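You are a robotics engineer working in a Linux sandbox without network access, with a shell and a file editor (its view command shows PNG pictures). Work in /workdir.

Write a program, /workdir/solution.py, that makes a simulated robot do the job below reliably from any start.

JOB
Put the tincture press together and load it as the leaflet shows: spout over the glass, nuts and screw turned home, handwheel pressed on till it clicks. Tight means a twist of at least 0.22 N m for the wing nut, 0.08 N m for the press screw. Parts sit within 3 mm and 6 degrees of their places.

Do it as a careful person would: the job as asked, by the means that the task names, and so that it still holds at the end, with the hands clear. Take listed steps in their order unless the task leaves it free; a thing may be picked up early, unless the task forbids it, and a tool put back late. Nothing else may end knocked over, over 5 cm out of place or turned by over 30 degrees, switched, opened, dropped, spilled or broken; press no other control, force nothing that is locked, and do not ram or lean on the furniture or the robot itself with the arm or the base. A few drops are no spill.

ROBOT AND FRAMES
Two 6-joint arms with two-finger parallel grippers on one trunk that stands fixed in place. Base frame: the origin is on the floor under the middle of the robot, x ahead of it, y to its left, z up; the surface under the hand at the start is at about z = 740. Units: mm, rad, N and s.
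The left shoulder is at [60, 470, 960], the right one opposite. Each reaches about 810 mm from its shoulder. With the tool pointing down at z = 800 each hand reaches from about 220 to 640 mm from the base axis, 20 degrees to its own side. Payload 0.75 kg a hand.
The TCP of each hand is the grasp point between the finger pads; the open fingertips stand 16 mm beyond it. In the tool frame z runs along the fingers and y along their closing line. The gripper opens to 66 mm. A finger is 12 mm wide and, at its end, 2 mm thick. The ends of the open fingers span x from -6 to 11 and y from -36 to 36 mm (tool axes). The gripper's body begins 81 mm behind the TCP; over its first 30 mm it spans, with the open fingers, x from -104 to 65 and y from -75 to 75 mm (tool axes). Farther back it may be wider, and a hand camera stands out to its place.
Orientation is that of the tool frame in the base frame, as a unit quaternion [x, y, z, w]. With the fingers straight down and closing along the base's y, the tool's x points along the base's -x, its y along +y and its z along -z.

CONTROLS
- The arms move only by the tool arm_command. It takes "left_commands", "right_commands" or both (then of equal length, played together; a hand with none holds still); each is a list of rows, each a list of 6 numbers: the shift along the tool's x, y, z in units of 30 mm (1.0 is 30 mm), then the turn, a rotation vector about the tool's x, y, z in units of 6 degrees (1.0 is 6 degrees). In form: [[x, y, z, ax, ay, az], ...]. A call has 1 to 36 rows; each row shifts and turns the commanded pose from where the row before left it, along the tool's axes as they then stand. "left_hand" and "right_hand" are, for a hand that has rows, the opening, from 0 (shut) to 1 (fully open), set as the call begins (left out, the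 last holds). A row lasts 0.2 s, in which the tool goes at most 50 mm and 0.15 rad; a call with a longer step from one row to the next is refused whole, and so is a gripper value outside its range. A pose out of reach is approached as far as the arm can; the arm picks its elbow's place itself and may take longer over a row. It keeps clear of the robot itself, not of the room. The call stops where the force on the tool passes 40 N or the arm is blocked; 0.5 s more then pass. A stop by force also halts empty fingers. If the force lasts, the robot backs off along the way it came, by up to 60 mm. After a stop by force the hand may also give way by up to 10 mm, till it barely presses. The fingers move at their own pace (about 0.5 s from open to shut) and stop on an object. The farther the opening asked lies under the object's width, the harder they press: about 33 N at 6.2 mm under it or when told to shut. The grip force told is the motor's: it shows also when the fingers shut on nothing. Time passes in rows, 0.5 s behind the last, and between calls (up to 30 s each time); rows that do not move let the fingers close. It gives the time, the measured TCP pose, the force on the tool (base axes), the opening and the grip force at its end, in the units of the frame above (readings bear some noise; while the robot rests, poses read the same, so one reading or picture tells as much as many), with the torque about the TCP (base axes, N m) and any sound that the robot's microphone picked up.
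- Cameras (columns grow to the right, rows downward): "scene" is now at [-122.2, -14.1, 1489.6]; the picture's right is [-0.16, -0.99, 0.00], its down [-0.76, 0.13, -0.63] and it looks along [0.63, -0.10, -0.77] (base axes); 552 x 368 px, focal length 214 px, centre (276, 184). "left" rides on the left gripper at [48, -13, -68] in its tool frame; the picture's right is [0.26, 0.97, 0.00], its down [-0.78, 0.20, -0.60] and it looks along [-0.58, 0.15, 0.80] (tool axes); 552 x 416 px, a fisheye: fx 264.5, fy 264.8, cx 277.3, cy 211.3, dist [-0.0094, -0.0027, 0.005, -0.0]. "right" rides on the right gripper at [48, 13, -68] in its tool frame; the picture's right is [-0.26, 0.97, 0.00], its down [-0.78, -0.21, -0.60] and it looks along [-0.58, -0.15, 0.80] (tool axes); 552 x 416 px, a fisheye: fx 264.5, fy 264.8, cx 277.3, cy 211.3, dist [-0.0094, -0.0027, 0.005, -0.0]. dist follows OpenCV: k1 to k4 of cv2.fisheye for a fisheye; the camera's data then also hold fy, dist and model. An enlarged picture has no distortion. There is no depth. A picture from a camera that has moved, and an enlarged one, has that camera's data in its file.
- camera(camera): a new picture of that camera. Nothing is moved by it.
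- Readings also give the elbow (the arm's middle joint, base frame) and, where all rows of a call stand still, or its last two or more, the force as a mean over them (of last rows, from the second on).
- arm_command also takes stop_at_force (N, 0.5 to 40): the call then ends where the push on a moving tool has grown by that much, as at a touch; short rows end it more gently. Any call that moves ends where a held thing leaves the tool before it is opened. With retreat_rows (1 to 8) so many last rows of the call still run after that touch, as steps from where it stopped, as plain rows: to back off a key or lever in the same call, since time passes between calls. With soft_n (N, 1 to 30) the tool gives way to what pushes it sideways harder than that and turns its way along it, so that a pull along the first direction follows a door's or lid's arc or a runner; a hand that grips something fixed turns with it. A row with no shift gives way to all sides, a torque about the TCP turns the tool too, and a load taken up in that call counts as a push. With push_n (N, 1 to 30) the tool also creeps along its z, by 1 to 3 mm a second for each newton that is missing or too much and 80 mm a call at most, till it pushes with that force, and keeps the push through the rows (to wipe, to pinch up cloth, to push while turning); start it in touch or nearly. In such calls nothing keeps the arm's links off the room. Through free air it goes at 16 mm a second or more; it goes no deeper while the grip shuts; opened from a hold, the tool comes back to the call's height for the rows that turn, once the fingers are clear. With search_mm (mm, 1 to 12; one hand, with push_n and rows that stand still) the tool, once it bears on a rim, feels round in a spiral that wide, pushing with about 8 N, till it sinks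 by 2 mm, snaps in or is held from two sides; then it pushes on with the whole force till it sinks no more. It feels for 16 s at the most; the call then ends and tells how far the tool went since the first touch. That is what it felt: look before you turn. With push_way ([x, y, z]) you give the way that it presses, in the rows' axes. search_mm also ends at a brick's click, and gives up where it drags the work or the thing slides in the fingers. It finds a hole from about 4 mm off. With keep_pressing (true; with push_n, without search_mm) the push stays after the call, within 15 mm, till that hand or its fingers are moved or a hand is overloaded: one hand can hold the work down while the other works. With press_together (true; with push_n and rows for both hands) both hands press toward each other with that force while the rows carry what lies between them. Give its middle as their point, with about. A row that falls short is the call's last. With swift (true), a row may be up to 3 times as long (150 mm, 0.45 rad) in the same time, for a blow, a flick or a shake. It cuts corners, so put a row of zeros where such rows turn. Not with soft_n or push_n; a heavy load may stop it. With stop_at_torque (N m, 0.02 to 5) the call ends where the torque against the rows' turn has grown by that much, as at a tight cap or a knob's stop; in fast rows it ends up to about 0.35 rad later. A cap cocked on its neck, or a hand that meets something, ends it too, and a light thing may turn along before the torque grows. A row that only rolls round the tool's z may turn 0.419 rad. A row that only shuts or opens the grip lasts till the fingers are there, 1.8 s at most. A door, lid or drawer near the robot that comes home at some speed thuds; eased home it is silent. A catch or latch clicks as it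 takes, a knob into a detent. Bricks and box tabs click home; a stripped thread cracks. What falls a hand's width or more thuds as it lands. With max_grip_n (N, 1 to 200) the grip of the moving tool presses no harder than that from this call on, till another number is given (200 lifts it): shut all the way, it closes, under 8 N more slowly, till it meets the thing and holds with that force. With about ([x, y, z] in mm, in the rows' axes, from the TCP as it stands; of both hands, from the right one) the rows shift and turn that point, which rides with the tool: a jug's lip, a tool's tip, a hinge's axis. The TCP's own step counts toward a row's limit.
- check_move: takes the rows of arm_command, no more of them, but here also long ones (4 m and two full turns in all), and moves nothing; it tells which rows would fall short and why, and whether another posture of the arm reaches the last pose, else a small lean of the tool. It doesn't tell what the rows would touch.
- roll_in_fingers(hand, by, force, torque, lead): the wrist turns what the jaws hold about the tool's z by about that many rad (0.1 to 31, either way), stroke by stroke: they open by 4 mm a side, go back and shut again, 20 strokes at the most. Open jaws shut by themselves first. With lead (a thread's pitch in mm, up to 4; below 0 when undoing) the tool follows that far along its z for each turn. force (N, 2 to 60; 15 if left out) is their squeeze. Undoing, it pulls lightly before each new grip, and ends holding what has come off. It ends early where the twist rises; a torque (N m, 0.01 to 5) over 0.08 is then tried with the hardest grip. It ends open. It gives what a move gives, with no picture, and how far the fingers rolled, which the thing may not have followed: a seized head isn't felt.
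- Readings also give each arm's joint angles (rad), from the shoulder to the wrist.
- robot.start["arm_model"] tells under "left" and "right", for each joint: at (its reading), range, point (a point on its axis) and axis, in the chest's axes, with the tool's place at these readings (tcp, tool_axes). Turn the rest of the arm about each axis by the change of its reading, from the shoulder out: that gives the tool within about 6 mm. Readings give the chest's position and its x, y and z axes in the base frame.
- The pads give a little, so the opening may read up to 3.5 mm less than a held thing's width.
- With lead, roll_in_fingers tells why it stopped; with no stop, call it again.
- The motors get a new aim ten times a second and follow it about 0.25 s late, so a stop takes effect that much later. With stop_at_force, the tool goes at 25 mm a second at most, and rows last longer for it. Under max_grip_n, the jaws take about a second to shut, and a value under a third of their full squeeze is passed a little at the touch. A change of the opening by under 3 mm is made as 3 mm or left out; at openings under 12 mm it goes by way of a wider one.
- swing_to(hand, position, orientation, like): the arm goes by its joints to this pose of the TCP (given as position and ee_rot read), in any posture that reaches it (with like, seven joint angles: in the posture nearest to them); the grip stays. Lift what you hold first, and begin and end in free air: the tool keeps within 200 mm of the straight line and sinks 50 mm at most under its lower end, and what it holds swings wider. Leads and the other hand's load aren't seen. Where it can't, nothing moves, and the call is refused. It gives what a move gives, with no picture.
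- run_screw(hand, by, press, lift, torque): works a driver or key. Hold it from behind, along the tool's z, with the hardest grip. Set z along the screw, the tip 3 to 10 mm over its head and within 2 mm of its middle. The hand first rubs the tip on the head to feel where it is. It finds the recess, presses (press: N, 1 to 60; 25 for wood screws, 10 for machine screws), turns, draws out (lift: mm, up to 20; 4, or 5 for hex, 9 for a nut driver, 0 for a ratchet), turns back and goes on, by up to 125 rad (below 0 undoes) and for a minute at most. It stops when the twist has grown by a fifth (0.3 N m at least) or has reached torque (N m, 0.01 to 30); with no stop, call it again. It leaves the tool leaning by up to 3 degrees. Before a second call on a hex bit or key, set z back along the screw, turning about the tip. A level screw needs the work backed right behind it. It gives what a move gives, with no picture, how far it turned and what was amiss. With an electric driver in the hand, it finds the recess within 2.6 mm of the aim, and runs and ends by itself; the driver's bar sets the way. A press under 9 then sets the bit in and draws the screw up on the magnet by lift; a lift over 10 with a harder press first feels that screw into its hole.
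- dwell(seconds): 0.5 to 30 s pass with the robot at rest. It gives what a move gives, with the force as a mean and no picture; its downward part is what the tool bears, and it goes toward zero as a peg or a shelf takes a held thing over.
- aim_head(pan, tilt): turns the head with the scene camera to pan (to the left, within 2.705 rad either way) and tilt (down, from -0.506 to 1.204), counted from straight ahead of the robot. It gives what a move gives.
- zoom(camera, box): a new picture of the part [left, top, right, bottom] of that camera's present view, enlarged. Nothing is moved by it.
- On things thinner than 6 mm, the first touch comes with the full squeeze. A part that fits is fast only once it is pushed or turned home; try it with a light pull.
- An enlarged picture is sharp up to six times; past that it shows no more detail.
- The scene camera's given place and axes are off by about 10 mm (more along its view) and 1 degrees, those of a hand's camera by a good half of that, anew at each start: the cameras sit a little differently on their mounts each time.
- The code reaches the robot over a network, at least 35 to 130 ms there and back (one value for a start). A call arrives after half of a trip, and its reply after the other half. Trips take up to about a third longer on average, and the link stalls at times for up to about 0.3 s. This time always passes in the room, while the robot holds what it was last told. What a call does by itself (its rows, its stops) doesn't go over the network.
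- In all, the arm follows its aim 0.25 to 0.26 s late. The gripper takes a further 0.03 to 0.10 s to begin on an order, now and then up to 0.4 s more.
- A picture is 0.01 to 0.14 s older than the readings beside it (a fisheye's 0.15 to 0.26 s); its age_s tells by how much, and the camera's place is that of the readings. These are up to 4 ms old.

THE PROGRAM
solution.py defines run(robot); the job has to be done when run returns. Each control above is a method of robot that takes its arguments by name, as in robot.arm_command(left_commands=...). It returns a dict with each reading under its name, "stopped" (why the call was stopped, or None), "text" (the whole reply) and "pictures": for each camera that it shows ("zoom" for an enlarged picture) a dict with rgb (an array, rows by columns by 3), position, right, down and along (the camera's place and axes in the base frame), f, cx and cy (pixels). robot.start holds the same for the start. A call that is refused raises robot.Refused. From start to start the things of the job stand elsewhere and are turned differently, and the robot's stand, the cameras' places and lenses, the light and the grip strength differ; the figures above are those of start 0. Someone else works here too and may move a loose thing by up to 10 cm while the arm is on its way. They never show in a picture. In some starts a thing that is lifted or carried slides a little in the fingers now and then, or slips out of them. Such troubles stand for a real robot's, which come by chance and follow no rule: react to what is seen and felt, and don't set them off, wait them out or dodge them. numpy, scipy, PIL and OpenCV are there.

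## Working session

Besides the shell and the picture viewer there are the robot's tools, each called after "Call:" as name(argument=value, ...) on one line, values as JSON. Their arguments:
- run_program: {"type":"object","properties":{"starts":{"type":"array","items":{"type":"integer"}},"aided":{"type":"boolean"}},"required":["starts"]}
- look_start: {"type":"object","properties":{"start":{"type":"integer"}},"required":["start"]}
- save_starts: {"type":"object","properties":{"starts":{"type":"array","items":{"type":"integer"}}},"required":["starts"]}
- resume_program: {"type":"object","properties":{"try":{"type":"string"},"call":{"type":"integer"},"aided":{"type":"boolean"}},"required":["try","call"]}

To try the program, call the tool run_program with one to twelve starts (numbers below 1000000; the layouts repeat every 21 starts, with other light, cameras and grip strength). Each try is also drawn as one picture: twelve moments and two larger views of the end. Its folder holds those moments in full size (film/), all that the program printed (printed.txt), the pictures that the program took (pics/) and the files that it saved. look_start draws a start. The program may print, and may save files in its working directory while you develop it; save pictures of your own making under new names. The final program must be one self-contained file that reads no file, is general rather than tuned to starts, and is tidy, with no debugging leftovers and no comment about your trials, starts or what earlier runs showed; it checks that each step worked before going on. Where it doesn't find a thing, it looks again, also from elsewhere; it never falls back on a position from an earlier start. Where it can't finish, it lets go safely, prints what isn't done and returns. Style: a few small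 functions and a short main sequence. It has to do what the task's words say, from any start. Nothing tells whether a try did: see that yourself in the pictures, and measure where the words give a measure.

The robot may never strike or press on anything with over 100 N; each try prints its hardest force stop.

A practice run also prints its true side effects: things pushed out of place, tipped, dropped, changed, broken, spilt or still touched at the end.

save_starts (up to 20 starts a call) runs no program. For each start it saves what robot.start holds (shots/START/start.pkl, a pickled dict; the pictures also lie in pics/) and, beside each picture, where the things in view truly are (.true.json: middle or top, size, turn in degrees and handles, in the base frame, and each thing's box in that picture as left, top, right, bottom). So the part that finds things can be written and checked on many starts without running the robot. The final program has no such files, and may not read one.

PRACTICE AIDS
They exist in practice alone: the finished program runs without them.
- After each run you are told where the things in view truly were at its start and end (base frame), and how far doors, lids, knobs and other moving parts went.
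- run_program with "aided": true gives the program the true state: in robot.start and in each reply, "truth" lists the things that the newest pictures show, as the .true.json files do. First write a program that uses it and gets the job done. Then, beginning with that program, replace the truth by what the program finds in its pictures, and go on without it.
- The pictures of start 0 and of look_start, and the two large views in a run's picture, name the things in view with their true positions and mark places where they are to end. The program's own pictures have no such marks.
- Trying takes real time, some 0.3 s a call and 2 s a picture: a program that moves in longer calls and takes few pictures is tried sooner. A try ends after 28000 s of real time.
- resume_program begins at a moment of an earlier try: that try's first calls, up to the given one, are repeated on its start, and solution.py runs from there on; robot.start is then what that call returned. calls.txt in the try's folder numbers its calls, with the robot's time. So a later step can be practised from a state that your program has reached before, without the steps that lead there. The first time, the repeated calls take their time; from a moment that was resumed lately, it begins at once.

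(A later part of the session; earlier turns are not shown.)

```bash
cd /workdir; cat src/9_handling.py src/9r_clearing.py src/9s_base.py
```

```text
# ---------------------------------------------------------------- picking and placing

HOVER, RELAY = 45, 25      # the height to look from; the cost of setting a part down on the way
IN_HAND = np.array([2.5, 0.7, 2.5, 0.025, 0.06, 0.02])


def efforts(arm, grasps, places, terrain, rise=HOVER + 5):
    """The cost of holding a part at each of the places by each of the grasps; infinite where the arm cannot."""
    tools = places[:, None] @ np.array([grasp.tool for grasp in grasps])
    openings = np.broadcast_to([grasp.opening for grasp in grasps], tools.shape[:2])
    tilt, costs = PI - lean(tools), np.full(tools.shape[:2], np.inf)
    q, above = arm.inverse(tools), arm.inverse(pose(z=rise) @ tools)
    able = (tilt < 0.95) & arm.allows(q, 0.07) & arm.allows(above, 0.03) & (abs(q - above).max(-1) < 1)
    costs[able] = (12 * tilt[able] + 25 * np.maximum(1.0 - above[able, 2], 0) + 20 * np.maximum(0.65 - q[able, 4], 0)
                   + terrain.crowding(arm, q[able], openings[able]))
    return costs + 20 * np.where(lean(places) < 0.5, lean(places), 0)[:, None]


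def free_spots(shape, room, count):
    """Poses on the table in which a shape can be set down, by a map of the room that there is round each place."""
    x, y = (RANDOM.permutation(np.argwhere(room > 30))[:20 * count] * CELL + MAP_CORNER).T
    spots = pose(x, y, TABLE, RANDOM.uniform(-PI, PI, len(x))) @ RANDOM.choice(shape.rests + shape.leans, len(x))
    return spots[room[cells(place(spots, shape.cloud))].min(1) > 20][:count]


def plan_carry(bench, part, goals, firm):
    """The first carry on the cheapest way to one of the goals: the arm, the grasp, the place and if it is a goal."""
    shape, terrain = part.shape, bench.terrain(part)
    places = np.concatenate([[part.pose], goals])
    costs = np.array([efforts(arm, shape.grasps, places, terrain) for arm in bench.arms])
    costs[:, 1:, [firm and not grasp.firm for grasp in shape.grasps]] = np.inf
    if (costs[:, :1] + costs[:, 1:]).min(initial=np.inf) > RELAY + 10 and shape is not SCREW:
        shared = np.hypot(MAP_X - 60, abs(MAP_Y) + 470) < 690
        near = np.hypot(MAP_X - part.pose[0, 3], MAP_Y - part.pose[1, 3]) < 200
        count = 12000 // len(shape.grasps)
        spots = np.concatenate([free_spots(shape, terrain.free * zone, count // n) for zone, n in ((shared, 1), (near, 2))])
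        places = np.concatenate([places, spots])
        costs = np.hstack([costs, [efforts(arm, shape.grasps, spots, terrain) for arm in bench.arms]])
    is_goal = np.arange(1, len(places)) <= len(goals)
    to_go = np.where(is_goal, 0, np.inf)
    for _ in range(2):
        holding = (costs[:, 1:] + to_go[:, None]).min(1, keepdims=True)
        to_go = np.where(is_goal, 0, (costs[:, 1:] + holding).min((0, 2)) + RELAY)
    total = costs[:, :1] + costs[:, 1:] + (to_go + norm(places[1:, :3, 3] - part.pose[:3, 3], axis=1) / 100)[:, None]
    if not np.isfinite(total.min()):
        raise Setback(f"no hand can take the {shape.name} there")
    a, n, g = np.unravel_index(total.argmin(), total.shape)
    note("plan", shape.name, bench.arms[a].name, part.pose[:2, 3], "goal" if is_goal[n] else "", places[n + 1][:3, 3], "cost %.0f+%.0f+%.0f" % (costs[a, 0, g], costs[a, n + 1, g], to_go[n]), "tilt %.2f" % (PI - lean(part.pose @ shape.grasps[g].tool)))
    return bench.arms[a], shape.grasps[g], places[n + 1], is_goal[n]


class Hold:
    """A part in a hand."""

    def __init__(self, arm, part, grasp):
        self.arm, self.part, self.grasp, self.shape, self.origin = arm, part, grasp, part.shape, part.pose
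        shift = (inv(arm.tool) @ part.pose @ grasp.tool)[:3, 3]
        self.in_tool = pose(shift[0], 0, shift[2]) @ inv(grasp.tool)

    @property
    def pose(self):
        return self.arm.tool @ self.in_tool

    @property
    def load(self):
        return place(self.in_tool, self.shape.cloud)

    def see(self):
        """Measure how the part sits between the fingers; whether it was found there."""
        view, pads = self.arm.look(self.shape, self.pose), self.arm.tool @ pose(z=8)
        close = fit(view, self.shape, self.pose, IN_HAND, axes=pads)
        wide = max((fit(view, self.shape, pads @ pose(pitch=swing) @ inv(pads) @ self.pose, 3 * IN_HAND, axes=pads)
                    for swing in (0, -0.3, 0.3, -0.6, 0.6)), key=lambda found: found[1])
        T, support = wide if wide[1] > close[1] + 0.1 else close
        note("hand", self.shape.name, "%.2f %.2f" % (close[1], wide[1]), "gap", self.arm.gap, untwist(inv(view.tool) @ T @ self.grasp.tool) * DEG)
        if support >= self.shape.support - 0.1:
            self.in_tool = inv(view.tool) @ T
        return support >= self.shape.support - 0.1

    def efforts(self, places, terrain):
        return efforts(self.arm, [Grasp(inv(self.in_tool), self.grasp.width, self.grasp.opening)], places, terrain)[:, 0]

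    def check(self, bench, goal):
        """Make sure that the part is held, and not so askew that the hand cannot take it to the goal."""
        if not (-6 < self.arm.gap - self.grasp.width < 3 and self.see()):
            raise Setback(f"the {self.shape.name} is not in the hand as it should be")
        if apart(self.in_tool @ self.grasp.tool, np.eye(4)) > 9 and self.efforts(goal[None], bench.terrain())[0] > 60:
            raise Setback(f"the {self.shape.name} has slid in the hand")


def approach(bench, arm, part, grasp):
    """Bring the open fingers round a part, aiming by the camera."""
    if abs(arm.gap - grasp.opening) > 3:
        arm.grip(grasp.opening)
    bench.travel(arm, pose(z=HOVER) @ part.pose @ grasp.tool)
    locate(bench, arm, part)
    for _ in range(3):
        tool = part.pose @ grasp.tool
        tips = place(tool, FINGER_POINTS)[:, 2].min()
        arm.settle(pose(z=np.clip(part.corners[:, 2].max() + 6 - tips, 10, HOVER)) @ tool, 1.3)
        if locate(bench, arm, part) < 1.5:
            break
    arm.glide(part.pose @ grasp.tool)
    note("at", untwist(inv(part.pose @ grasp.tool) @ arm.tool) * DEG)
    if arm.tool[2, 3] - arm.planned[2, 3] > 4.5:
        raise Setback(f"the fingers did not get round the {part.shape.name}")


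def pick(bench, arm, part, grasp):
    approach(bench, arm, part, grasp)
    arm.grip(0, part.shape.squeeze)
    bench.hold, part.lost, part.mounted = Hold(arm, part, grasp), True, False
    arm.glide(pose(z=HOVER) @ arm.planned, 10)


def release(arm, opening, rise=HOVER):
    """Take the strain off the arm, open the fingers and lift them."""
    arm.glide(arm.tool)
    arm.grip(opening)
    arm.glide(pose(z=rise) @ arm.planned)


def let_go(bench):
    hold, bench.hold = bench.hold, None
    bench.put(hold.part, hold.pose)
    release(hold.arm, hold.grasp.opening)


def lower(arm, goal, entry, drop=0):
    """Take the tool down to a goal, feeling for the way in if what it holds stands on an edge."""
    for depth in sorted({max(entry - 7, drop - 2.5), drop - 2.5}, reverse=True):
        arm.glide(pose(z=depth) @ goal, 5)
        note("depth", depth, (arm.tool - goal)[:3, 3], arm.force)
        if entry and arm.tool[2, 3] - goal[2, 3] > max(depth, drop) + 2.6:
            arm.push(6, search_mm=5)
            note("search", (arm.tool - goal)[:3, 3], arm.force, arm.reply["text"].split("head pan")[-1][:300])
            goal = pose(*(arm.tool - goal)[:2, 3]) @ goal


def set_down(bench, spot):
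    hold, entry = bench.hold, 32 * (bench.hold.shape is SCREW)
    bench.travel(hold.arm, pose(z=entry + 25) @ spot @ inv(hold.in_tool))
    hold.see()
    hold.arm.settle(pose(z=entry + 10) @ spot @ inv(hold.in_tool), 1.5)
    lower(hold.arm, pose(z=-1) @ spot @ inv(hold.in_tool), entry)
    let_go(bench)
    hold.part.pose = pose(*(hold.part.pose - spot)[:2, 3]) @ spot
    view = hold.arm.look(hold.shape, hold.part.pose)
    measure(bench, view, hold.part, rivals(hold.shape, hold.part.pose), [6, 6, 4, 0.015, 0.015, 0])


def put_aside(bench):
    """Set down what is held, at a place that suits the way it now sits in the fingers."""
    hold, terrain = bench.hold, bench.terrain()
    spots = np.concatenate([[hold.origin], free_spots(hold.shape, terrain.free, 1500 * (hold.shape is not SCREW))])
    costs = hold.efforts(spots, terrain) + norm((spots - hold.origin)[:, :3, 3], axis=1) / 30 + 10 * (lean(spots) > 0.5)
    set_down(bench, spots[costs.argmin()])


def fetch(bench, part, goals, firm):
    """Get the part into a hand that can hold it at one of the goals; gives that goal."""
    for _ in range(6):
        arm, grasp, spot, is_goal = plan_carry(bench, part, goals, firm)
        pick(bench, arm, part, grasp)
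        bench.hold.check(bench, spot)
        if is_goal:
            return spot
        set_down(bench, spot)
    raise Setback(f"the {part.shape.name} does not get to its place")


def align(bench, seat, height):
    """Hold the part just over its seat, by what the camera shows of both; gives the tool's pose at the seat."""
    def over(z):
        return bench.base.pose @ pose(z=z) @ seat @ inv(hold.in_tool)

    hold = bench.hold
    bench.travel(hold.arm, over(height + 14))
    for turn in range(4):
        hold.check(bench, bench.base.pose @ pose(z=hold.part.drop) @ seat)
        locate(bench, hold.arm, bench.base)
        note("off", untwist(inv(bench.base.pose @ pose(z=height) @ seat) @ hold.pose) * DEG)
        if turn and apart(hold.arm.tool, over(height)) < 1.3:
            break
        hold.arm.settle(over(height))
    return over(0)


def sits(bench, part, slack=0):
    """Whether the part is on its seat, or at most `slack` above it."""
    off = inv(bench.base.pose @ part.seat) @ part.pose
    turns = 0 if part.pitch else part.shape.turns
    turn = abs(np.angle(np.exp(1j * heading(off) * turns))) / max(turns, 1)
    errors = np.array([norm(place(off, np.array([[0, 0, part.shape.height / 2]]))[0, :2]), max(off[2, 3] - slack, -off[2, 3]), lean(off), turn])
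    note("SITS", part.shape.name, errors * [1, 1, 57.3, 57.3], off[2, 3].round(1))
    return np.all(errors < np.array([2.7, 2.7, 0.09, 0.065]) * (3 if part.shape is BUNDLE else 1))


def put_on(bench, part):
    """Take a part to the press and lower it onto its seat."""
    seats = part.seat @ pose(yaw=around(24 if part.pitch else part.shape.turns or 24))
    make_room(bench, part)
    goal = fetch(bench, part, bench.base.pose @ pose(z=part.drop) @ seats, True)
    arm, seat = bench.hold.arm, pose(z=-part.drop) @ inv(bench.base.pose) @ goal
    checkpoint(bench, part.shape.name + " held")
    lower(arm, align(bench, seat, part.entry + 4), part.entry, part.drop)
    let_go(bench)
    part.pose, part.mounted = bench.base.pose @ seat if part.shape is BUNDLE else part.pose, True
    locate(bench, arm, bench.base)
    locate(bench, arm, part)


# ---------------------------------------------------------------- making room

def ease(bench, shape, T, terrain):
    """The cost of the easiest grasp of a shape at T."""
    return min(efforts(arm, shape.grasps, T[None], terrain).min() for arm in bench.arms)


def drag(bench, arm, part, grasp, shift, end):
    """Slide a part over the table. The arm gives under the load, so its aim leads by what it has fallen behind."""
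    approach(bench, arm, part, grasp)
    arm.grip(0)
    note("post", arm.gap)
    start, way = arm.tool[:2, 3], unit(shift)
    for _ in range(int(norm(shift) / 20) + 6):
        gone = (arm.tool[:2, 3] - start) @ way
        ahead = start + way * min(gone + 24, norm(shift)) - arm.tool[:2, 3]
        note("pull", gone.round(), "off", np.cross([*way, 0], [*(arm.tool[:2, 3] - start), 0])[2].round(), (arm.tool - arm.planned)[:3, 3], arm.force)
        if norm(ahead) < 4 or not arm.glide(pose(*ahead) @ arm.planned, 8):
            break
    note("slid", arm.gap, arm.force, (arm.tool - arm.planned)[:3, 3], arm.reply["stopped"])
    bench.put(part, end)
    release(arm, grasp.opening)


def set_aside(bench, part, keep_off, press):
    """Move a part to a free place from which it will be easy to take to the press."""
    terrain = Terrain(bench.things(part) + keep_off, bench.beyond)
    spots = free_spots(part.shape, terrain.free - 8, 24000 // len(part.shape.grasps))
    firm = [grasp for grasp in part.shape.grasps if grasp.firm]
    later = np.min([efforts(arm, firm, spots, terrain).min(1) + 0.15 * max(far - 560, 0)
                    for arm, far in zip(bench.arms, bench.from_shoulders(press[:3, 3]))], 0)
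    set_down(bench, fetch(bench, part, spots[np.argsort(later)[:len(spots) // 3]], False))


def shift_holder(bench, part, keep_off):
    """Draw the holder aside by its screw, no farther than it may end from its place, to let a hand get at a part."""
    holder, screw = bench.holder, bench.screw
    others = bench.things(part, holder, screw)
    room = Terrain(bench.things(holder, screw) + keep_off, bench.beyond).free

    def cost(move):
        beside = [(HOLDER, move @ holder.pose), (SCREW, move @ screw.pose)]
        return (ease(bench, part.shape, part.pose, Terrain(others + beside, bench.beyond))
                + ease(bench, SCREW, move @ screw.pose, Terrain(others + beside[:1], bench.beyond))
                + 10 * max(8 - room[cells(place(move @ holder.pose, HOLDER.cloud))].min(), 0))

    far, way = mesh((20, 36), around(12))
    move = min(pose(*-bench.holder_shift) @ pose(far * np.cos(way), far * np.sin(way)), key=cost)
    note("plan holder", move[:2, 3], cost(move), cost(np.eye(4)))
    if cost(move) < cost(np.eye(4)) - 10:
        arm, grasp, end, _ = plan_carry(bench, screw, [move @ screw.pose], True)
        drag(bench, arm, screw, grasp, move[:2, 3], end)
        bench.holder_shift += move[:2, 3]
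        bench.put(holder, move @ holder.pose)
        locate(bench, arm, holder)
        locate(bench, arm, screw)


def make_room(bench, part, keep_off=()):
    """Move the one thing, if there is one, that keeps the hands from a part."""
    def without(other=None):
        gone = (other, bench.holder) if other is bench.screw and part is not other else (other,)
        return ease(bench, part.shape, part.pose, bench.terrain(part, *gone))

    if without() > 25 and not part.mounted:
        blocker = min((other for other in bench.parts if not other.mounted), key=without)
        if without(blocker) < without() - 12 and blocker is bench.screw:
            shift_holder(bench, part, list(keep_off))
        elif without(blocker) < without() - 12:
            set_aside(bench, blocker, [*keep_off, (FRAME, part.shape.middle(part.pose))], bench.base.pose)


# ---------------------------------------------------------------- sliding the base within reach

WORKED_AT = np.array([(0, AXIS_Y, 0), (POSTS[0], AXIS_Y, 0), (POSTS[1], AXIS_Y, 0), (0, GLASS_Y, 0)])
UPRIGHT_REACH = np.array([525, 540, 540, 575])      # of a hand that points down at each of those points


def shortfall(bench, bases):
    """For each pose of the base, by how much the arms fall short of the work on it."""
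    far = bench.from_shoulders(place(bases, WORKED_AT))
    screw = np.maximum(far[:, 0] - 650, bench.from_shoulders(bench.screw.pose[:3, 3]) - 700).min(1)
    return np.maximum((far.min(2) - UPRIGHT_REACH).max(1), screw)


def slides(start, post, shifts, count=12):
    """The poses that the base passes through, trailing like a cart, as its post is pulled by each of the shifts."""
    yaws, lever = [np.full(len(shifts), heading(start))], complex(post[0], post[1] - 15)
    for _ in range(count):
        across = np.imag(np.conj(lever * np.exp(1j * yaws[-1])) * (shifts @ [1, 1j]))
        yaws.append(yaws[-1] + across / count / (85**2 + abs(lever) ** 2))
    track = place(start, post[None])[0, :2] + shifts[:, None] * np.linspace(0, 1, count + 1)[:, None]
    return pose(track[..., 0], track[..., 1], TABLE, np.transpose(yaws)) @ pose(*-post)


def gaps(paths, part):
    """How far the base's foot keeps from a part at each pose of the paths."""
    points = place(inv(paths), place(part.pose, part.shape.cloud[::3]))
    return (abs(points[..., :2]) - [100, 86]).max(-1).min(-1)


def in_the_way(paths, part):
    """For each path, by how much it comes too near to a part."""
    gap = gaps(paths, part)
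    return (np.minimum(gap[..., :1] - 3 + np.linspace(0, 30, gap.shape[-1]), 22) - gap).max(-1).clip(0, None)


def slide_costs(bench, paths):
    ends = paths[:, -1]
    short, centre = shortfall(bench, ends), bench.from_shoulders(place(ends, WORKED_AT)[:, 0])
    costs = 2 * np.maximum(short + 28, 0) + 100 * (short > -5) + 3 * in_the_way(paths, bench.holder)
    costs += 0.03 * norm((ends - paths[:, 0])[:, :2, 3], axis=1) + 10 * abs(heading(inv(paths[:, 0]) @ ends))
    for part in bench.parts:
        stretch = 0.15 * (np.maximum(centre - 560, 0) + np.maximum(bench.from_shoulders(part.pose[:3, 3]) - 560, 0)).min(1)
        costs += 3 * stretch if part is bench.screw else np.where(in_the_way(paths, part), RELAY, np.minimum(stretch, RELAY))
    off_table = bench.beyond[cells(place(ends, rectangle(-100, 100, -86, 86, 0)))].max(1)
    return costs + 3 * np.maximum(off_table - 40, 0)


def hemmed_in(bench, part, base):
    """Whether the finished press, at a pose, leaves the hands too little room to pick a part up."""
    things = [(FRAME, base), (SCREW, base @ bench.screw.seat), (HOLDER, bench.holder.pose)]
    crowded, alone = (ease(bench, part.shape, part.pose, Terrain(some, bench.beyond)) for some in (things, things[2:]))
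    return crowded > alone + 20


def plan_slide(bench):
    """The arm, its grasp of a post, the tool's shift and the base's path for the best straight pull."""
    start, options = bench.base.pose, []
    targets = np.transpose(mesh(np.arange(220, 640, 20), np.arange(-360, 420, 20)))
    for post, grips in zip(WORKED_AT[1:3], np.split(np.array(BASE.grasps), 2)):
        shifts = targets - place(start, post[None])[0, :2]
        paths = slides(start, post, shifts)
        costs = slide_costs(bench, paths)
        for arm in bench.arms:
            out = place(start, post[None])[0, :2] - arm.shoulder[:2]
            lever = abs(shifts @ [out[1], -out[0]]) / (norm(shifts, axis=1) + 1)    # of the pull about the shoulder
            strain = 0.3 * np.maximum(lever - 450, 0) + 300 * (lever > 580) + 1000 * (norm(out) > 790)
            options += [(*option, arm, grips) for option in zip(costs + strain, shifts, paths)]
    best = np.inf, None
    for cost, shift, path, arm, grips in sorted(options, key=lambda option: option[0])[:150]:
        if cost + 15 > best[0]:
            break
        stages = [(pose(*share * shift) @ start, [(BASE, T)] + bench.things(*bench.everything[2:], bench.base) + [(SCREW, bench.screw.pose)])
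                  for share, T in zip((0, 0.5, 1), path[::6])]
        costs = np.max([efforts(arm, grips, T[None], Terrain(things, bench.beyond))[0] for T, things in stages], 0)
        if cost + costs.min() < best[0] and not hemmed_in(bench, bench.screw, path[-1]):
            best = cost + costs.min(), (arm, grips[costs.argmin()], shift, path)
            note("slide", "%.0f+%.0f" % (cost, costs.min()), arm.name, shift, path[-1][:2, 3], "turn %.0f" % (57.3 * heading(inv(start) @ path[-1])), "short", shortfall(bench, path[-1:]), "holder", gaps(path, bench.holder)[::3])
    if best[1] is None:
        raise Setback("no hand can slide the base within reach")
    return best[1]


def clear_way(bench, path):
    """Set aside the parts that lie in the base's path, or that the press would hem in at its end."""
    swept = [(BASE, T) for T in path] + [(FRAME, path[-1])]
    for part in bench.parts:
        if part is not bench.screw and (in_the_way(path, part) or gaps(path[-1], part) < 150 and hemmed_in(bench, part, path[-1])):
            make_room(bench, part, swept)
            if np.isfinite(ease(bench, part.shape, part.pose, bench.terrain(part))):
                set_aside(bench, part, swept, path[-1])


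def slide(bench, arm, grasp, shift, path):
    drag(bench, arm, bench.base, grasp, shift, path[-1])
    views, bench.base.lost = bench.views_round(path[-1]), True
    for part in bench.everything[1:]:
        part.lost = in_the_way(path, part) > 0
    if not any(inspect(bench, bench.base, guess) for guess in guesses(views, BASE, bench.things(), 1)):
        raise Setback("the base is not where it was pulled to")
    note("SLID", untwist(inv(path[-1]) @ bench.base.pose) * DEG, shortfall(bench, bench.base.pose[None]))
    find_lost(bench)


def bring_base_near(bench):
    """Slide the base to where upright hands reach its studs and its screw."""
    for _ in range(4):
        if shortfall(bench, bench.base.pose[None])[0] <= 0 and not hemmed_in(bench, bench.screw, bench.base.pose):
            bench.sight_base(3)
            return clear_way(bench, bench.base.pose[None])
        plan = plan_slide(bench)
        clear_way(bench, plan[-1])
        checkpoint(bench, "slide")
        slide(bench, *plan)
    raise Setback("the base does not come within reach")
```

```bash
cd /workdir; cat src/9t_threads.py src/9z_main.py; cat dev/harness.py dev/note.py dev/tell.py dev/all.py; cat nn.sh; cat dev/lg.py dev/pv.py dev/ed.py dev/data.py dev/allplans.sh
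```

```text
# ---------------------------------------------------------------- turning and pressing

def upright_grasp(bench, part):
    """The arm and the grasp that put the wrist's last axis on the part's own, with room to roll both ways."""
    options = []
    upright = [grasp for grasp in part.shape.grasps if grasp.firm and lean(grasp.tool) > PI - 0.01]
    for arm in bench.arms:
        for grasp, cost in zip(upright, efforts(arm, upright, part.pose[None], bench.terrain(part), 25)[0]):
            tool = pose(*-grasp.tool[:2, 3]) @ grasp.tool
            roll = arm.side * arm.inverse(part.pose @ tool)[5]
            options.append((cost + 20 * abs(roll + 0.3), arm, Grasp(tool, grasp.width, grasp.opening)))
    cost, arm, grasp = min(options, key=lambda option: option[0])
    if not np.isfinite(cost):
        raise Setback(f"no hand can turn the {part.shape.name}")
    return arm, grasp


def tighten(arm, twist_wanted):
    """Turn on in small steps; whether the wrist's reading reached the wanted twist."""
    for _ in range(30):
        arm.send(np.vstack([arm.roll(0.035), np.zeros((2, 6))]))
        tell(arm, np.eye(4), "more")
        if arm.torque >= twist_wanted:
            return True
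    return False


def turn_home(bench, part):
    """Turn a part down its thread in half turns, following its lead, until it is tight."""
    arm, grasp = upright_grasp(bench, part)
    approach(bench, arm, part, grasp)
    to_go = (part.pose - bench.base.pose @ part.seat)[2, 3]
    friction = [0.1]
    note("to go", to_go)
    for stroke in range(int(2 * part.drop / part.pitch) + 8):
        angle = max(2 - arm.side * arm.plan[5], 0.1)
        depth = np.clip(angle / (2 * PI) * part.pitch + (stroke == 0), 0, max(to_go, 0))
        share, to_go = np.linspace(0, 1, 9), to_go - depth
        rows = arm.rows(arm.inverse(arm.planned @ pose(z=share * depth, yaw=share * angle)), turn=0.14)
        stopped = not arm.send(np.vstack([np.zeros(6), rows]), 0, stop_at_torque=max(part.twist, 0.12))
        tell(arm, bench.base.pose @ part.seat @ grasp.tool, "turn %d" % stroke)
        part.pose = bench.base.pose @ part.seat @ pose(z=max(to_go, 0), yaw=heading(inv(bench.base.pose) @ arm.tool @ inv(grasp.tool)))
        if stopped and tighten(arm, part.twist + 0.12 + np.median(friction)):
            part.pose = bench.base.pose @ part.seat @ pose(yaw=heading(inv(bench.base.pose) @ arm.tool @ inv(grasp.tool)))
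            release(arm, grasp.opening)
            locate(bench, arm, bench.base)
            locate(bench, arm, part)
            return
        arm.send(np.vstack([np.zeros(6), arm.roll(-PI)]), grasp.opening)
        friction.append(abs(arm.torque))
        if apart(arm.tool, arm.planned) > 1.5:
            arm.settle(arm.planned)
    raise Setback(f"the {part.shape.name} does not come tight")


def press_home(bench, part):
    """Press on the handwheel's hub with the shut fingertips until it clicks."""
    tips = grasps(0, part.shape.height, ANY_WAY, part.shape.height, 0, 0, (0, 0.15))
    costs = np.array([efforts(arm, tips, part.pose[None], bench.terrain(part), 25)[0] for arm in bench.arms])
    a, g = np.unravel_index(costs.argmin(), costs.shape)
    arm, tool = bench.arms[a], tips[g].tool
    bench.travel(arm, pose(z=25) @ part.pose @ tool)
    locate(bench, arm, part)
    arm.grip(0)
    arm.settle(pose(z=8) @ part.pose @ tool, 1.5)
    arm.glide(part.pose @ tool, 5)
    for force in (18, 24, 30, 30):
        if not any(hand.heard_snap for hand in bench.arms):
            arm.push(force)
            tell(arm, part.pose @ tool, "press %d" % force)
    release(arm, 0)
    arm.grip(WIDEST)
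    if not any(hand.heard_snap for hand in bench.arms):
        raise Setback("the handwheel does not click")


# ---------------------------------------------------------------- the job

def mount(bench, part):
    """Put one part on the press and make it fast, from whatever state it is in."""
    if part is bench.wheel:
        if not inspect(bench, bench.screw, bench.screw.pose):
            raise Setback("the screw's square cannot be made out")
        part.seat = pose(*part.seat[:3, 3], heading(inv(bench.base.pose) @ bench.screw.pose))
        for arm in bench.arms:
            arm.heard_snap &= part.mounted
    slack = part.drop + 3 if part.pitch or part is bench.wheel else 0
    if not sits(bench, part, slack):
        put_on(bench, part)
        if not sits(bench, part, slack):
            raise Setback(f"the {part.shape.name} did not go into its place")
    part.mounted = True
    checkpoint(bench, part.shape.name + " on")
    if part.pitch:
        turn_home(bench, part)
    if part is bench.wheel:
        press_home(bench, part)
    if slack and not sits(bench, part):
        raise Setback(f"the {part.shape.name} is not home")


def free_hands(bench):
    """Put back what is still held, and lift the open fingers off whatever they are at."""
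    hold = bench.hold
    if hold and hold.arm.gap > max(hold.grasp.width - 15, 1.5):
        try:
            put_aside(bench)
        except Setback:
            if bench.hold:
                let_go(bench)
    elif hold:
        bench.hold, hold.part.pose = None, pose(*hold.pose[:2, 3], hold.origin[2, 3]) @ pose(*-hold.origin[:3, 3]) @ hold.origin
    for arm in bench.arms:
        if arm.tool[2, 3] < TABLE + 270:
            arm.restart()
            release(arm, arm.gap + 8, 50)
        arm.grip(WIDEST)


def persist(bench, step, *arguments):
    """Do a step; after a setback, free the hands, find what is lost and try again."""
    for tries_left in range(5, -1, -1):
        try:
            if step is not survey:
                find_lost(bench)
            return step(bench, *arguments)
        except Setback as setback:
            note("SETBACK", setback, [arm.reply["stopped"] for arm in bench.arms])
            free_hands(bench)
            if not tries_left:
                raise


def work(bench, first=0):
    if not first:
        persist(bench, survey)
        checkpoint(bench, "surveyed")
    if first < 2:
        persist(bench, bring_base_near)
    for n, part in list(enumerate(bench.parts))[max(first - 2, 0):]:
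        checkpoint(bench, "step%d" % (n + 2))
        persist(bench, mount, part)
    for arm in bench.arms:
        bench.park(arm)


# ================================================================ development harness
import pickle, time, os, sys
from PIL import Image
np.set_printoptions(precision=2, suppress=True, linewidth=220)
class Logged:
    def __init__(s, robot):
        s.r = robot; s.start = robot.start; s.Refused = robot.Refused; s.log = [('start', {}, s.slim(robot.start))]; s.truth = {}; s.note(robot.start)
    def slim(s, out):
        return {k: (v if k != 'pictures' else {c: {a: b for a, b in p.items() if a != 'rgb'} for c, p in v.items()}) for k, v in out.items()}
    def note(s, out):
        for t in out.get('truth') or []: s.truth[t['name']] = t
    def __getattr__(s, name):
        def call(**kw):
            out = getattr(s.r, name)(**kw); s.log.append((name, kw, s.slim(out))); s.note(out); return out
        return call
    def save(s): pickle.dump(s.log, open('log.pkl', 'wb'))

NOTES = []; CHECKS = {}; FIRST = [0]; DEG = np.array([1, 1, 1, 57.3, 57.3, 57.3])
def calls(): return FIRST[0] + len(LOG.log) - 1
def note(*a):
    NOTES.append(' '.join(str(np.round(x, 1)) if isinstance(x, np.ndarray) else str(x) for x in (calls(),) + a))
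def snapshot(b):
    h = b.hold
    return dict(call=calls(), beyond=b.beyond.astype(np.float16)[::4, ::4], bases=list(b.bases), seat=b.wheel.seat, holder_shift=b.holder_shift.copy(),
                sightings=[(b.arms.index(v.arm), v.read, v.in_tool, T, n) for v, T, n in b.sightings],
                arms=[{k: np.copy(v) for k, v in vars(a).items() if k in ('offsets', 'mount_error', 'sag', 'aim', 'plan', 'way', 'fingers_seen', 'heard_snap')} for a in b.arms],
                parts=[(p.pose, p.mounted, p.lost) for p in b.everything],
                hold=h and (b.arms.index(h.arm), b.parts.index(h.part), h.grasp.__dict__, h.in_tool, h.origin))
def restore(b, st):
    import types
    for a, d in zip(b.arms, st['arms']): vars(a).update(d)
    for p, (T, m, l) in zip(b.everything, st['parts']): p.pose, p.mounted, p.lost = T, m, l
    b.beyond = st['beyond'].astype(np.float32).repeat(4, 0).repeat(4, 1); b.bases = st['bases']; b.wheel.seat = st['seat']; b.holder_shift = st.get('holder_shift', np.zeros(2))
    b.sightings = [(types.SimpleNamespace(arm=b.arms[a], read=r, in_tool=i), T, n) for a, r, i, T, n in st['sightings']]
    if st['hold']:
        a, p, g, T, o = st['hold']; h = b.hold = Hold.__new__(Hold)
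        h.arm, h.part, h.grasp, h.shape, h.in_tool, h.origin = b.arms[a], b.parts[p], Grasp(**g), b.parts[p].shape, T, o
def checkpoint(b, name): CHECKS[name] = snapshot(b); note('CHECKPOINT', name)
def wrap(body, resume=None):
    """resume: (run folder, checkpoint name or None)"""
    def run(robot):
        global LOG
        t0 = time.time(); LOG = Logged(robot); origin = robot.start
        if resume:
            folder = '/workdir/runs/' + resume[0]
            whole = pickle.load(open(folder + '/state.pkl', 'rb')); st = whole['checks'][resume[1]] if resume[1] else whole
            FIRST[0] = st['call']; origin = whole['origin']
            now = LOG.start; LOG.start = origin; b = Bench(LOG); LOG.start = now
            for a in b.arms: a.take(now if 'left_position' in now else origin)
            restore(b, st)
        else: b = Bench(LOG)
        try: body(b)
        except Exception: import traceback; NOTES.append(traceback.format_exc()); print(NOTES[-1].splitlines()[-1])
        LOG.save(); open('notes.txt', 'w').write('\n'.join(NOTES) + '\n')
        pickle.dump(dict(snapshot(b), checks=CHECKS, origin=origin), open('state.pkl', 'wb'))
        print('real %d' % (time.time() - t0), sum('SETBACK' in n for n in NOTES), 'setbacks')
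    return run
def tell(arm, goal, tag):
    t = arm.reply['text']; snd = [l for l in t.splitlines() if any(w in l.lower() for w in ('heard',))]
    note(tag, (arm.tool - goal)[:3, 3], 'roll %.3f aim %.3f' % (arm.side * arm.read[5], arm.side * arm.aim[5]), arm.force, 'tq %.2f' % arm.torque, 'gap', arm.gap, 't', arm.reply['time'], arm.reply['stopped'] or '', *snd)
run = wrap(work)
#!/bin/bash
# nn.sh run [from to] : outline of the notes, or all of them between two calls
f=/workdir/runs/$1/notes.txt
if [ -z "$2" ]; then grep -E "^[0-9]+ (plan|SETBACK|SLID|slid|post|search|CHECKPOINT step)|Error" $f | grep -v "CHECK" | cut -c1-${W:-130}; else awk -v a=$2 -v b=$3 '$1>=a && $1<=b' $f | grep -v CHECKPOINT | cut -c1-${W:-150}; fi
# lg.py run from to : the calls in between
from data import *
run='/workdir/runs/'+sys.argv[1]
log=pickle.load(open(run+'/log.pkl','rb')); st=pickle.load(open(run+'/state.pkl','rb')); off=st['call']-(len(log)-1)
for i,(n,kw,o) in enumerate(log):
    if int(sys.argv[2])<=i+off<=int(sys.argv[3]) and n not in('zoom','camera','start'):
        h='left' if 'left_commands' in kw else 'right'; rows=np.array(kw.get(h+'_commands',[[0]*6]))
        heard=[l for l in o['text'].splitlines() if 'heard' in l]
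        print(i+off,h[0],len(rows),'path %.0f'%(30*norm(rows[:,:3],axis=1).sum()),{k:v for k,v in kw.items() if 'commands' not in k} or '','t',o['time'],np.array(o[h+'_position']),np.array(o[h+'_force']),o[h+'_finger_gap'],np.array(o[h+'_joint angles'])[[0,1,3,4,5,6]] if os.environ.get('Q') else '',(o['stopped'] or '')[:int(os.environ.get('W',90))],*heard)
# pv.py run call... : the pictures taken at (or just before) those calls
from data import *
run='/workdir/runs/'+sys.argv[1]
log=pickle.load(open(run+'/log.pkl','rb'))
first=int(open(run+'/notes.txt').read().split()[0]) if 0 else 0
files=[f for f in sorted(glob.glob(run+'/pics/*.png')) if '/000_' not in f]
calls=[i for i,(n,kw,o) in enumerate(log) if n in('camera','zoom')]
st=pickle.load(open(run+'/state.pkl','rb')); off=st['call']-(len(log)-1)
ims=[]; size=int(os.environ.get('H',360))
for c in map(int,sys.argv[2:]):
    k=max(j for j,i in enumerate(calls) if i+off<=c); im=np.array(Image.open(files[k]).convert('RGB'))
    im=(255*(im/255)**float(os.environ.get('G',.8))).astype(np.uint8)
    im=cv2.resize(im,None,fx=size/im.shape[0],fy=size/im.shape[0],interpolation=cv2.INTER_AREA); cv2.putText(im,str(calls[k]+off),(4,16),0,.55,(255,255,0),1); ims.append(im)
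sheet(ims,int(os.environ.get('C',3)))
def sub(f,a,b,n=1):
    f='/workdir/src/'+f if '/' not in f else '/workdir/'+f
    s=open(f).read(); assert s.count(a)>=1,(f,a); open(f,'w').write(s.replace(a,b) if n==0 else s.replace(a,b,n))
def cut(f,a,b,new):
    f='/workdir/src/'+f; s=open(f).read(); i=s.index(a); j=s.index(b,i) if b else len(s); open(f,'w').write(s[:i]+new+s[j:])
import sys, pickle, json, glob, os, time
sys.path.insert(0,'/workdir')
import numpy as np, cv2
from PIL import Image
import types
S=types.ModuleType('S'); sys.modules['S']=S
exec(compile(''.join(open(f).read() for f in sorted(glob.glob('/workdir/src/*.py'))),'S','exec'),S.__dict__)
from S import *
np.set_printoptions(precision=2, suppress=True, linewidth=220)
def picture(f):
    p=json.load(open(f.replace('.png','.json'))); p['rgb']=np.array(Image.open(f).convert('RGB')); return p
class Stub: pass
def load_run(run):
    """arms, views (with .file, .call) of a logged run"""
    log=pickle.load(open(run+'/log.pkl','rb')); r=Stub()
    if log[0][0]=='start': r.start=dict(log[0][2]); log=log[1:]
    else: r.start=pickle.load(open('/workdir/shots/%s/start.pkl'%run.split('start')[-1],'rb'))
    r.start['pictures']={h:picture(f'{run}/pics/000_{h}.png') for h in ('left','right')}
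    arms={h:Arm(r,h) for h in ('left','right')}
    files=[f for f in sorted(glob.glob(run+'/pics/*.png')) if '/000_' not in f]; views=[]; k=0
    for i,(name,kw,out) in enumerate(log):
        if 'left_position' in out:
            for a in arms.values(): a.take(out)
        if name in('camera','zoom'):
            if kw['camera']!='scene':
                v=View(arms[kw['camera']],picture(files[k])); v.file=files[k]; v.call=i+1; v.truth=out.get('truth'); views.append(v)
            k+=1
    return arms,views,log
def truths(s):
    T=[]
    for c in ('scene','left','right'):
        for t in json.load(open(f'/workdir/shots/{s}/pics/000_{c}.true.json'))['things']:
            if not any(u['name']==t['name'] and u['centre']==t['centre'] for u in T): T.append(t)
    return T
KEY={'base':'BASE','glass':'GLASS','pan':'PAN','disc':'DISC','sleeve':'SLEEVE','bundle':'BUNDLE','plate':'PLATE','crossbar':'BAR','nut':'NUT','screw':'SCREW','handwheel':'WHEEL','holder':'HOLDER'}
def true_pose(t):
    k=KEY.get(t['name'].split()[-1])
    if not k: return None,None
    sh=getattr(S,k); T=pose(*t['centre'][:2],TABLE,np.radians(t['yaw']))
    if k=='PAN': T=T@pose(y=18)
    if k=='NUT': T=T@LYING
    if k=='SCREW': T=T@pose(z=8)
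    return sh,T
def overlay(v,items,scale=1.0,gamma=0.8):
    im=cv2.resize((255*v.rgb**gamma).astype(np.uint8),None,fx=scale,fy=scale,interpolation=cv2.INTER_CUBIC)
    for i,(sh,T) in enumerate(items):
        _,uv,_=v.outline(sh,T,[o for j,o in enumerate(items) if j!=i])
        for u in uv: cv2.circle(im,tuple(np.round(((u+.5)*scale-.5)*16).astype(int).tolist()),18,[(255,0,255),(0,255,0),(0,255,255),(255,255,0)][i%4],-1,cv2.LINE_AA,4)
    return im
def sheet(ims,cols,out='/workdir/pics/a.png'):
    h=max(i.shape[0] for i in ims); w=max(i.shape[1] for i in ims); R=-(-len(ims)//cols); o=np.zeros((R*h,cols*w,3),np.uint8)
    for k,i in enumerate(ims):
        if i.ndim==2: i=np.dstack([i]*3)
        o[k//cols*h:k//cols*h+i.shape[0],k%cols*w:k%cols*w+i.shape[1]]=i
    Image.fromarray(o).save(out)
STARTS=[0,2,3,4,5,7,9,11,13,14,15,17]
S.pickle=pickle; exec(open('/workdir/dev/note.py').read(),S.__dict__); DEG=S.DEG
def load_bench(run, check=None):
    whole=pickle.load(open('/workdir/runs/%s/state.pkl'%run,'rb')); st=whole['checks'][check] if check else whole
    r=Stub(); r.start=whole['origin']; b=Bench(r); S.restore(b,st)
    for a in b.arms: a.read=a.plan
    return b
def true_bench(s):
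    r=Stub(); r.start=pickle.load(open('/workdir/shots/%s/start.pkl'%s,'rb')); b=Bench(r)
    for t in truths(s):
        sh,T=true_pose(t)
        for p in b.everything:
            if p.shape is sh and p.lost: b.put(p,T); break
    if b.holder.lost and not b.screw.lost: b.put(b.holder,b.screw.pose@pose(z=-8))
    if b.screw.lost and not b.holder.lost: b.put(b.screw,b.holder.pose@pose(z=8))
    b.mark_out()
    return b
S.note=lambda *a: print(*[np.round(x,1) if isinstance(x,np.ndarray) else x for x in a]); S.checkpoint=lambda *a: None
def run_views(run, check=None):
    """bench with the calibration of a checkpoint and {call: view}"""
    b=load_bench(run,check); R='/workdir/runs/'+run; log=pickle.load(open(R+'/log.pkl','rb')); off=pickle.load(open(R+'/state.pkl','rb'))['call']-(len(log)-1)
    files=iter(f for f in sorted(glob.glob(R+'/pics/*.png')) if '/000_' not in f); todo={}; last=log[0][2]
    for i,(name,kw,out) in enumerate(log):
        if 'left_position' in out: last=out
        if name in('camera','zoom'): todo[i+off]=(kw['camera'],next(files),last)
    def get(c):
        cam,f,state=todo[c]; a=b.arms[cam=='right']; a.take(state); return View(a,picture(f))
    get.calls=list(todo); return b,get
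#!/bin/bash
cd /workdir/dev; (python3 t27.py 0 1 2 3 4 5 6 7 8 9 > /tmp/o1 2>&1 &  python3 t27.py 10 11 12 13 14 15 16 17 18 19 > /tmp/o2 2>&1; wait); cat /tmp/o1 /tmp/o2 | sed "s/\[\] //g; s/\['slide//; s/'\]//; s/\. / /g; s/  */ /g; s/aside/as/; s/carries/car/; s/slides/sl/" | cut -c1-170
```

```bash
cd /workdir; ls runs | tail -20; ./nn.sh 031_start13; ./nn.sh 031_start13 395 500
```

```text
020_start14
021_start14
022_start14
023_start14
024_start14
025_start14
026_start14
027_start14
028_start14
029_start14
030_start0
030_start14
030_start2
030_start5
031_start0
031_start13
031_start14
031_start2
031_start5
031_start8
104 SETBACK the bundle cannot be found [None, None]
111 slide 275+14 right [-172.5  -40.9] [366.3  84.8] turn -46 short [-6.1] holder [ 70.3  56.3 100.2 123.5 130.2]
111 plan holder [-18.  -31.2] 29.591866324529484 inf
111 plan press screw right [562.6 -87. ] goal [ 544.6 -118.2  744.3] cost 7+5+0 tilt 0.40
121 post 20.8
123 slid 20.8 [ 8.6  8.2 -2.1] [-1.2  1.3 -1.9] None
128 plan wing nut right [529.5   3.5]  [ 366.4 -142.1  748.5] cost 25+7+45 tilt 0.50
147 plan wing nut right [ 363.2 -147.3] goal [ 352. -144.  740.] cost 8+10+0 tilt 0.70
165 plan wing nut right [388.6 -40.5]  [361.  -33.2 748.5] cost 0+0+45 tilt 0.00
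185 plan wing nut left [363.4 -28.8] goal [588. 274. 740.] cost 10+10+0 tilt 0.85
197 SETBACK the wing nut has slid in the hand [None, None]
210 slide 244+14 right [-172.5  -40.9] [366.3  84.8] turn -46 short [-6.1] holder [103.3  74.7 104.4 134.2 146. ]
210 plan wing nut left [368.1 -51.9] goal [508. 364. 740.] cost 7+5+0 tilt 0.40
243 post 13.5
257 slid 13.5 [ 8.2 13.9 -7.1] [13.  -3.8 -0.2] None
268 SLID [-3.9  9.3  0.3 -0.   0.  -6. ] [5.5]
268 slide 166+7 left [-42.   60.3] [352.6 112.8] turn -24 short [-11.6] holder [134.9 140.6 140.6 133.7 123.9]
277 post 13.8
281 slid 13.8 [  2.7 -16.   -7.2] [-13.6 -10.1  -0.1] None
292 SLID [ 6.1  0.3 -0.  -0.   0.   1.4] [-16.3]
306 plan glass left [461.  502.1] goal [340.4 171.6 748. ] cost 0+2+0 tilt 0.01
330 plan pan left [617.3 428.9] goal [349.6  87.6 796.5] cost 7+7+0 tilt 0.40
357 plan disc left [322.5 273.8] goal [349.5  85.5 800.2] cost 2+16+0 tilt 0.00
382 plan sleeve left [393.1 398.6] goal [348.8  87.1 800.3] cost 0+1+0 tilt 0.00
406 plan bundle left [439.2 302.9] goal [348.5  85.7 846.1] cost 0+0+0 tilt 0.01
431 SETBACK the bundle is not where it was [None, None]
464 SETBACK the bundle cannot be found [None, None]
494 SETBACK the bundle cannot be found [None, None]
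502 plan plate right [ 413.2 -230.4] goal [348.9  86.  850.1] cost 7+8+0 tilt 0.60
529 plan crossbar left [642.1 119.5]  [564. 166. 740.] cost 9+7+33 tilt 0.55
551 plan crossbar left [567.  161.4] goal [350.7  87.7 916.6] cost 8+2+0 tilt 0.21
580 plan wing nut left [ 351.5 -146.3] goal [424.   94.2 937.8] cost 12+8+0 tilt 0.60
601 search [ 2.5 -0.2 11.9] [-0.5  0.4 -1.1] , tilt: [0.365, 0.766]
663 plan wing nut left [507.4 363.1] goal [275.6  78.8 939.4] cost 0+1+0 tilt 0.01
745 plan press screw right [ 543.3 -118. ] goal [349.9  87.3 892.4] cost 8+9+0 tilt 0.60
765 search [-0.7 -1.  13.4] [ 6.6 17.2  7.2] , tilt: [0.365, 0.766]
827 plan handwheel right [ 446.2 -115. ] goal [349.9  86.4 982.5] cost 7+11+0 tilt 0.60
395 measure base left 0.80 [0.4 1.2 0.6 0.3 0.1 0.5] 
395 off [-1.5  5.6 10.6  0.9  0.4 -0.1]
398 hand sleeve 0.88 0.88 gap 3.0 [-0.6 -0.2  0.4 -0.2  0.4 -0.8]
399 measure base left 0.81 [-0.2  0.2  0.3  0.2  0.1 -0. ] 
399 off [-0.7 -0.4 -0.1  0.2 -0.1  0.5]
400 depth 3 [0.5 0.1 3.9] [ 1.5 -1.2  2.1]
401 depth -2.5 [-0.3 -0.6 -2.4] [ 2.3 -3.2  2.1]
405 measure base left 0.84 [ 0.1  0.1 -1.1 -0.4 -0.2 -0.5] 
406 measure sleeve left 0.90 [-0.2  0.1  2.   0.1 -0.2 -0. ] 
406 SITS sleeve [0.9 0.4 0.3 0. ] -0.4
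406 SITS bundle [235.6  67.9   0.4   0. ] -67.9
406 plan bundle left [439.2 302.9] goal [348.5  85.7 846.1] cost 0+0+0 tilt 0.01
409 measure bundle left 0.69 [-1.6  2.7 -2.7  0.2  0.2  0. ] 
413 measure bundle left 0.66 [ 0.1  0.3 -0.3  0.3 -0.2  0. ] 
414 at [0.6 0.1 0.6 0.2 0.1 0.2]
417 hand bundle 0.73 0.75 gap 53.2 [-1.1 -0.5 -2.  -0.7 -0.9 -0.2]
419 hand bundle 0.68 0.71 gap 53.2 [-1.1 -0.5 -1.8 -0.9 -1.2 -0.4]
420 measure base left 0.87 [-0.1  0.2 -0.4 -0.   0.   0.1] 
420 off [ 1.   0.2 12.7 -0.2 -0.3 -0.1]
423 hand bundle 0.61 0.66 gap 53.2 [-0.9 -0.5 -2.1 -0.8 -1.  -0.6]
424 measure base left 0.83 [-0.1 -0.1 -0.1 -0.   0.  -0.1] 
424 off [-0.2  0.8 -0.4  0.4  0.   0.4]
425 depth 48 [ 0.6  0.1 47.6] [ 1.2 -1.2  2. ]
426 depth 33.5 [-0.6  0.2 33. ] [ 2.1 -1.4  2. ]
430 measure base left 0.71 [-0.2 -0.6  0.5 -0.  -0.   0.1] 
431 measure bundle left 0.39 [ 0.8  5.5  1.5 -0.1  0.1  0. ] 
431 SETBACK the bundle is not where it was [None, None]
438 measure bundle left 0.15 [ 0.6  4.4 -0.2 -0.   0.1  0. ] 
462 measure bundle left 0.39 [ 3.7 -6.2 -0.7 -0.1 -0.   0. ] 
464 measure bundle left 0.25 [-15.7  -5.5  -1.    0.    0.    0. ] 
464 SETBACK the bundle cannot be found [None, None]
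471 measure bundle left 0.13 [10.3 -1.   0.1  0.   0.   0. ] 
494 measure bundle right 0.02 [-3.8 10.4 -0.2  0.   0.   0. ] 
494 SETBACK the bundle cannot be found [None, None]
```

```bash
cd /workdir; ./nn.sh 031_start13 494 530; ./nn.sh 031_start13 820 900 | grep -v turn; ls runs/031_start13 runs/031_start13/film; cd dev; rm -f ../pics/a.png; C=4 H=300 python3 pv.py 031_start13 406 423 430 431 438 462 464 501
```

```text
494 measure bundle right 0.02 [-3.8 10.4 -0.2  0.   0.   0. ] 
494 SETBACK the bundle cannot be found [None, None]
502 measure bundle left 0.61 [ 2.6  1.1 -0.1 -0.3 -0.1 -0. ] 
502 measure bundle left 0.64 [ 0.1 -0.1 -0.3 -0.1  0.1  0. ] 
502 SITS bundle [2.9 0.4 0.4 0. ] -0.4
502 SITS plate [322.9 112.7   0.3   0. ] -112.7
502 plan plate right [ 413.2 -230.4] goal [348.9  86.  850.1] cost 7+8+0 tilt 0.60
506 measure plate right 0.83 [-0.1  1.4  1.6  0.2  0.1  0. ] 
510 measure plate right 0.94 [-0.  -0.1  0.6 -0.1 -0.  -0. ] 
511 at [-0.3 -3.3 -0.4  0.4  0.1  0.1]
514 hand plate 0.88 0.89 gap 22.7 [-0.2 -0.7 -0.1 -0.3 -0.1  0.1]
517 hand plate 0.89 0.89 gap 22.7 [-0.2 -0.8 -0.2 -0.5 -0.   0.2]
518 measure base right 0.91 [ 0.2 -2.5  1.7 -0.3 -0.5  0. ] 
518 off [-2.4  2.9  9.8 -0.5  0.6 -0.1]
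521 hand plate 0.89 0.89 gap 22.7 [-0.2 -0.8 -0.1 -0.6 -0.1  0.4]
522 measure base right 0.89 [ 0.1 -0.  -0.  -0.  -0.1  0. ] 
522 off [-0.7  0.1  0.1  0.2  0.1 -0.3]
523 depth 8 [ 0.3 -0.   8.5] [-0.2  1.8  2.1]
524 depth -2.5 [ 0.2 -0.1 -0.6] [0.7 0.3 4.3]
528 measure base right 0.92 [-0.7  0.3 -0.1  0.   0.  -0. ] 
529 measure plate right 0.88 [-2.2  0.9  0.1 -0.1  0.   0. ] 
529 SITS plate [2.4 0.6 0.  0. ] -0.6
529 SITS crossbar [294.4 174.    0.6  83.2] -174.0
529 plan crossbar left [642.1 119.5]  [564. 166. 740.] cost 9+7+33 tilt 0.55
820 more [350.5  86.2 982.3] roll -0.766 aim -0.734 [-0.3 -1.8  1.4] tq 0.52 gap 20.8 t 2419.7 
824 measure base left 0.77 [ 1.2  1.2 -1.8  0.1  0.4 -0.2] 
825 measure press screw left 0.90 [-0.5 -0.3 -0.8  0.   0.3  2. ] 
825 SITS press screw [0.4 0.8 0.3 0. ] -0.8
827 measure press screw left 0.76 [ -1.2  -0.8  -0.8  -0.1   0.2 178.7] [73.8 72.1 67.3 64.7 61.8]
827 measure press screw left 0.74 [-0.2  0.1 -0.2  0.1  0.1  1.7] 
827 SITS handwheel [224.3 238.5   0.2  20.2] -238.5
827 plan handwheel right [ 446.2 -115. ] goal [349.9  86.4 982.5] cost 7+11+0 tilt 0.60
831 measure handwheel right 0.85 [ 0.5  1.  -0.8 -0.3 -0.  -0. ] 
836 measure handwheel right 0.88 [-11.3   5.6  -0.    0.3   0.1   7.4] 
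839 measure handwheel right 0.90 [-0.   0.1 -0.1  0.2  0.1  0.3] 
840 at [ 0.2  0.3  0.3  0.2  0.4 -0. ]
843 hand handwheel 0.82 0.82 gap 56.7 [-0.3 -0.7 -1.1 -0.4 -0.2  0.2]
846 hand handwheel 0.87 0.88 gap 56.7 [-2.  -0.5  2.3  0.  -1.9 -0.6]
847 measure base right 0.77 [-1.5 -0.9  1.3 -0.1  0.1  0.1] 
847 off [-1.9  0.4  6.8  1.7  0.5  1.2]
850 hand handwheel 0.82 0.93 gap 56.7 [-2.  -0.5  2.4  0.1 -2.3 -0.6]
851 measure base right 0.81 [ 0.  -0.4  0.2  0.  -0.4  0. ] 
851 off [ 2.4  0.6 -1.1  0.3 -0.1 -0.1]
853 hand handwheel 0.92 0.92 gap 56.7 [-2.  -0.5  2.5 -0.  -2.1 -0.7]
854 measure base right 0.89 [ 0.2  0.2 -0.1  0.   0.1 -0. ] 
854 off [-0.2 -0.4 -1.4 -0.2  0.2 -0.1]
855 depth 1 [-1.3  0.6  2.7] [-2.5 -6.1 -1.3]
856 depth 0.5 [-1.3  0.6  2.7] [ 1.2 -0.1  3.6]
860 measure base right 0.73 [-0.6  0.1  0.1  0.   0.1 -0.1] 
861 measure handwheel right 0.78 [-2.   0.5 -1.2 -0.3  0.2  0.1] 
861 SITS handwheel [ 0.6 -1.5  0.5  0.1] 1.5
864 measure handwheel left 0.81 [ 0.9  1.4 -1.7  0.1 -0.  -0.3] 
869 press 18 [-0.1 -0.4  0.2] roll 2.861 aim 2.878 [ 2.  -1.6 17. ] tq -0.00 gap 0.0 t 2536.5 
870 press 24 [ 0.1  0.1 -1.1] roll 2.861 aim 2.878 [-0.2  0.7 27.3] tq -0.03 gap 0.0 t 2538.3  heard: snap
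874 SITS handwheel [1.5 0.2 0.4 0.2] -0.2
runs/031_start13:
calls.txt
film
film.png
log.pkl
notes.txt
pics
printed.txt
solution.py
state.pkl

runs/031_start13/film:
00_0s.png
01_71s.png
02_144s.png
03_213s.png
04_368s.png
05_577s.png
06_894s.png
07_1170s.png
08_1443s.png
09_1688s.png
10_2089s.png
11_2555s.png
```

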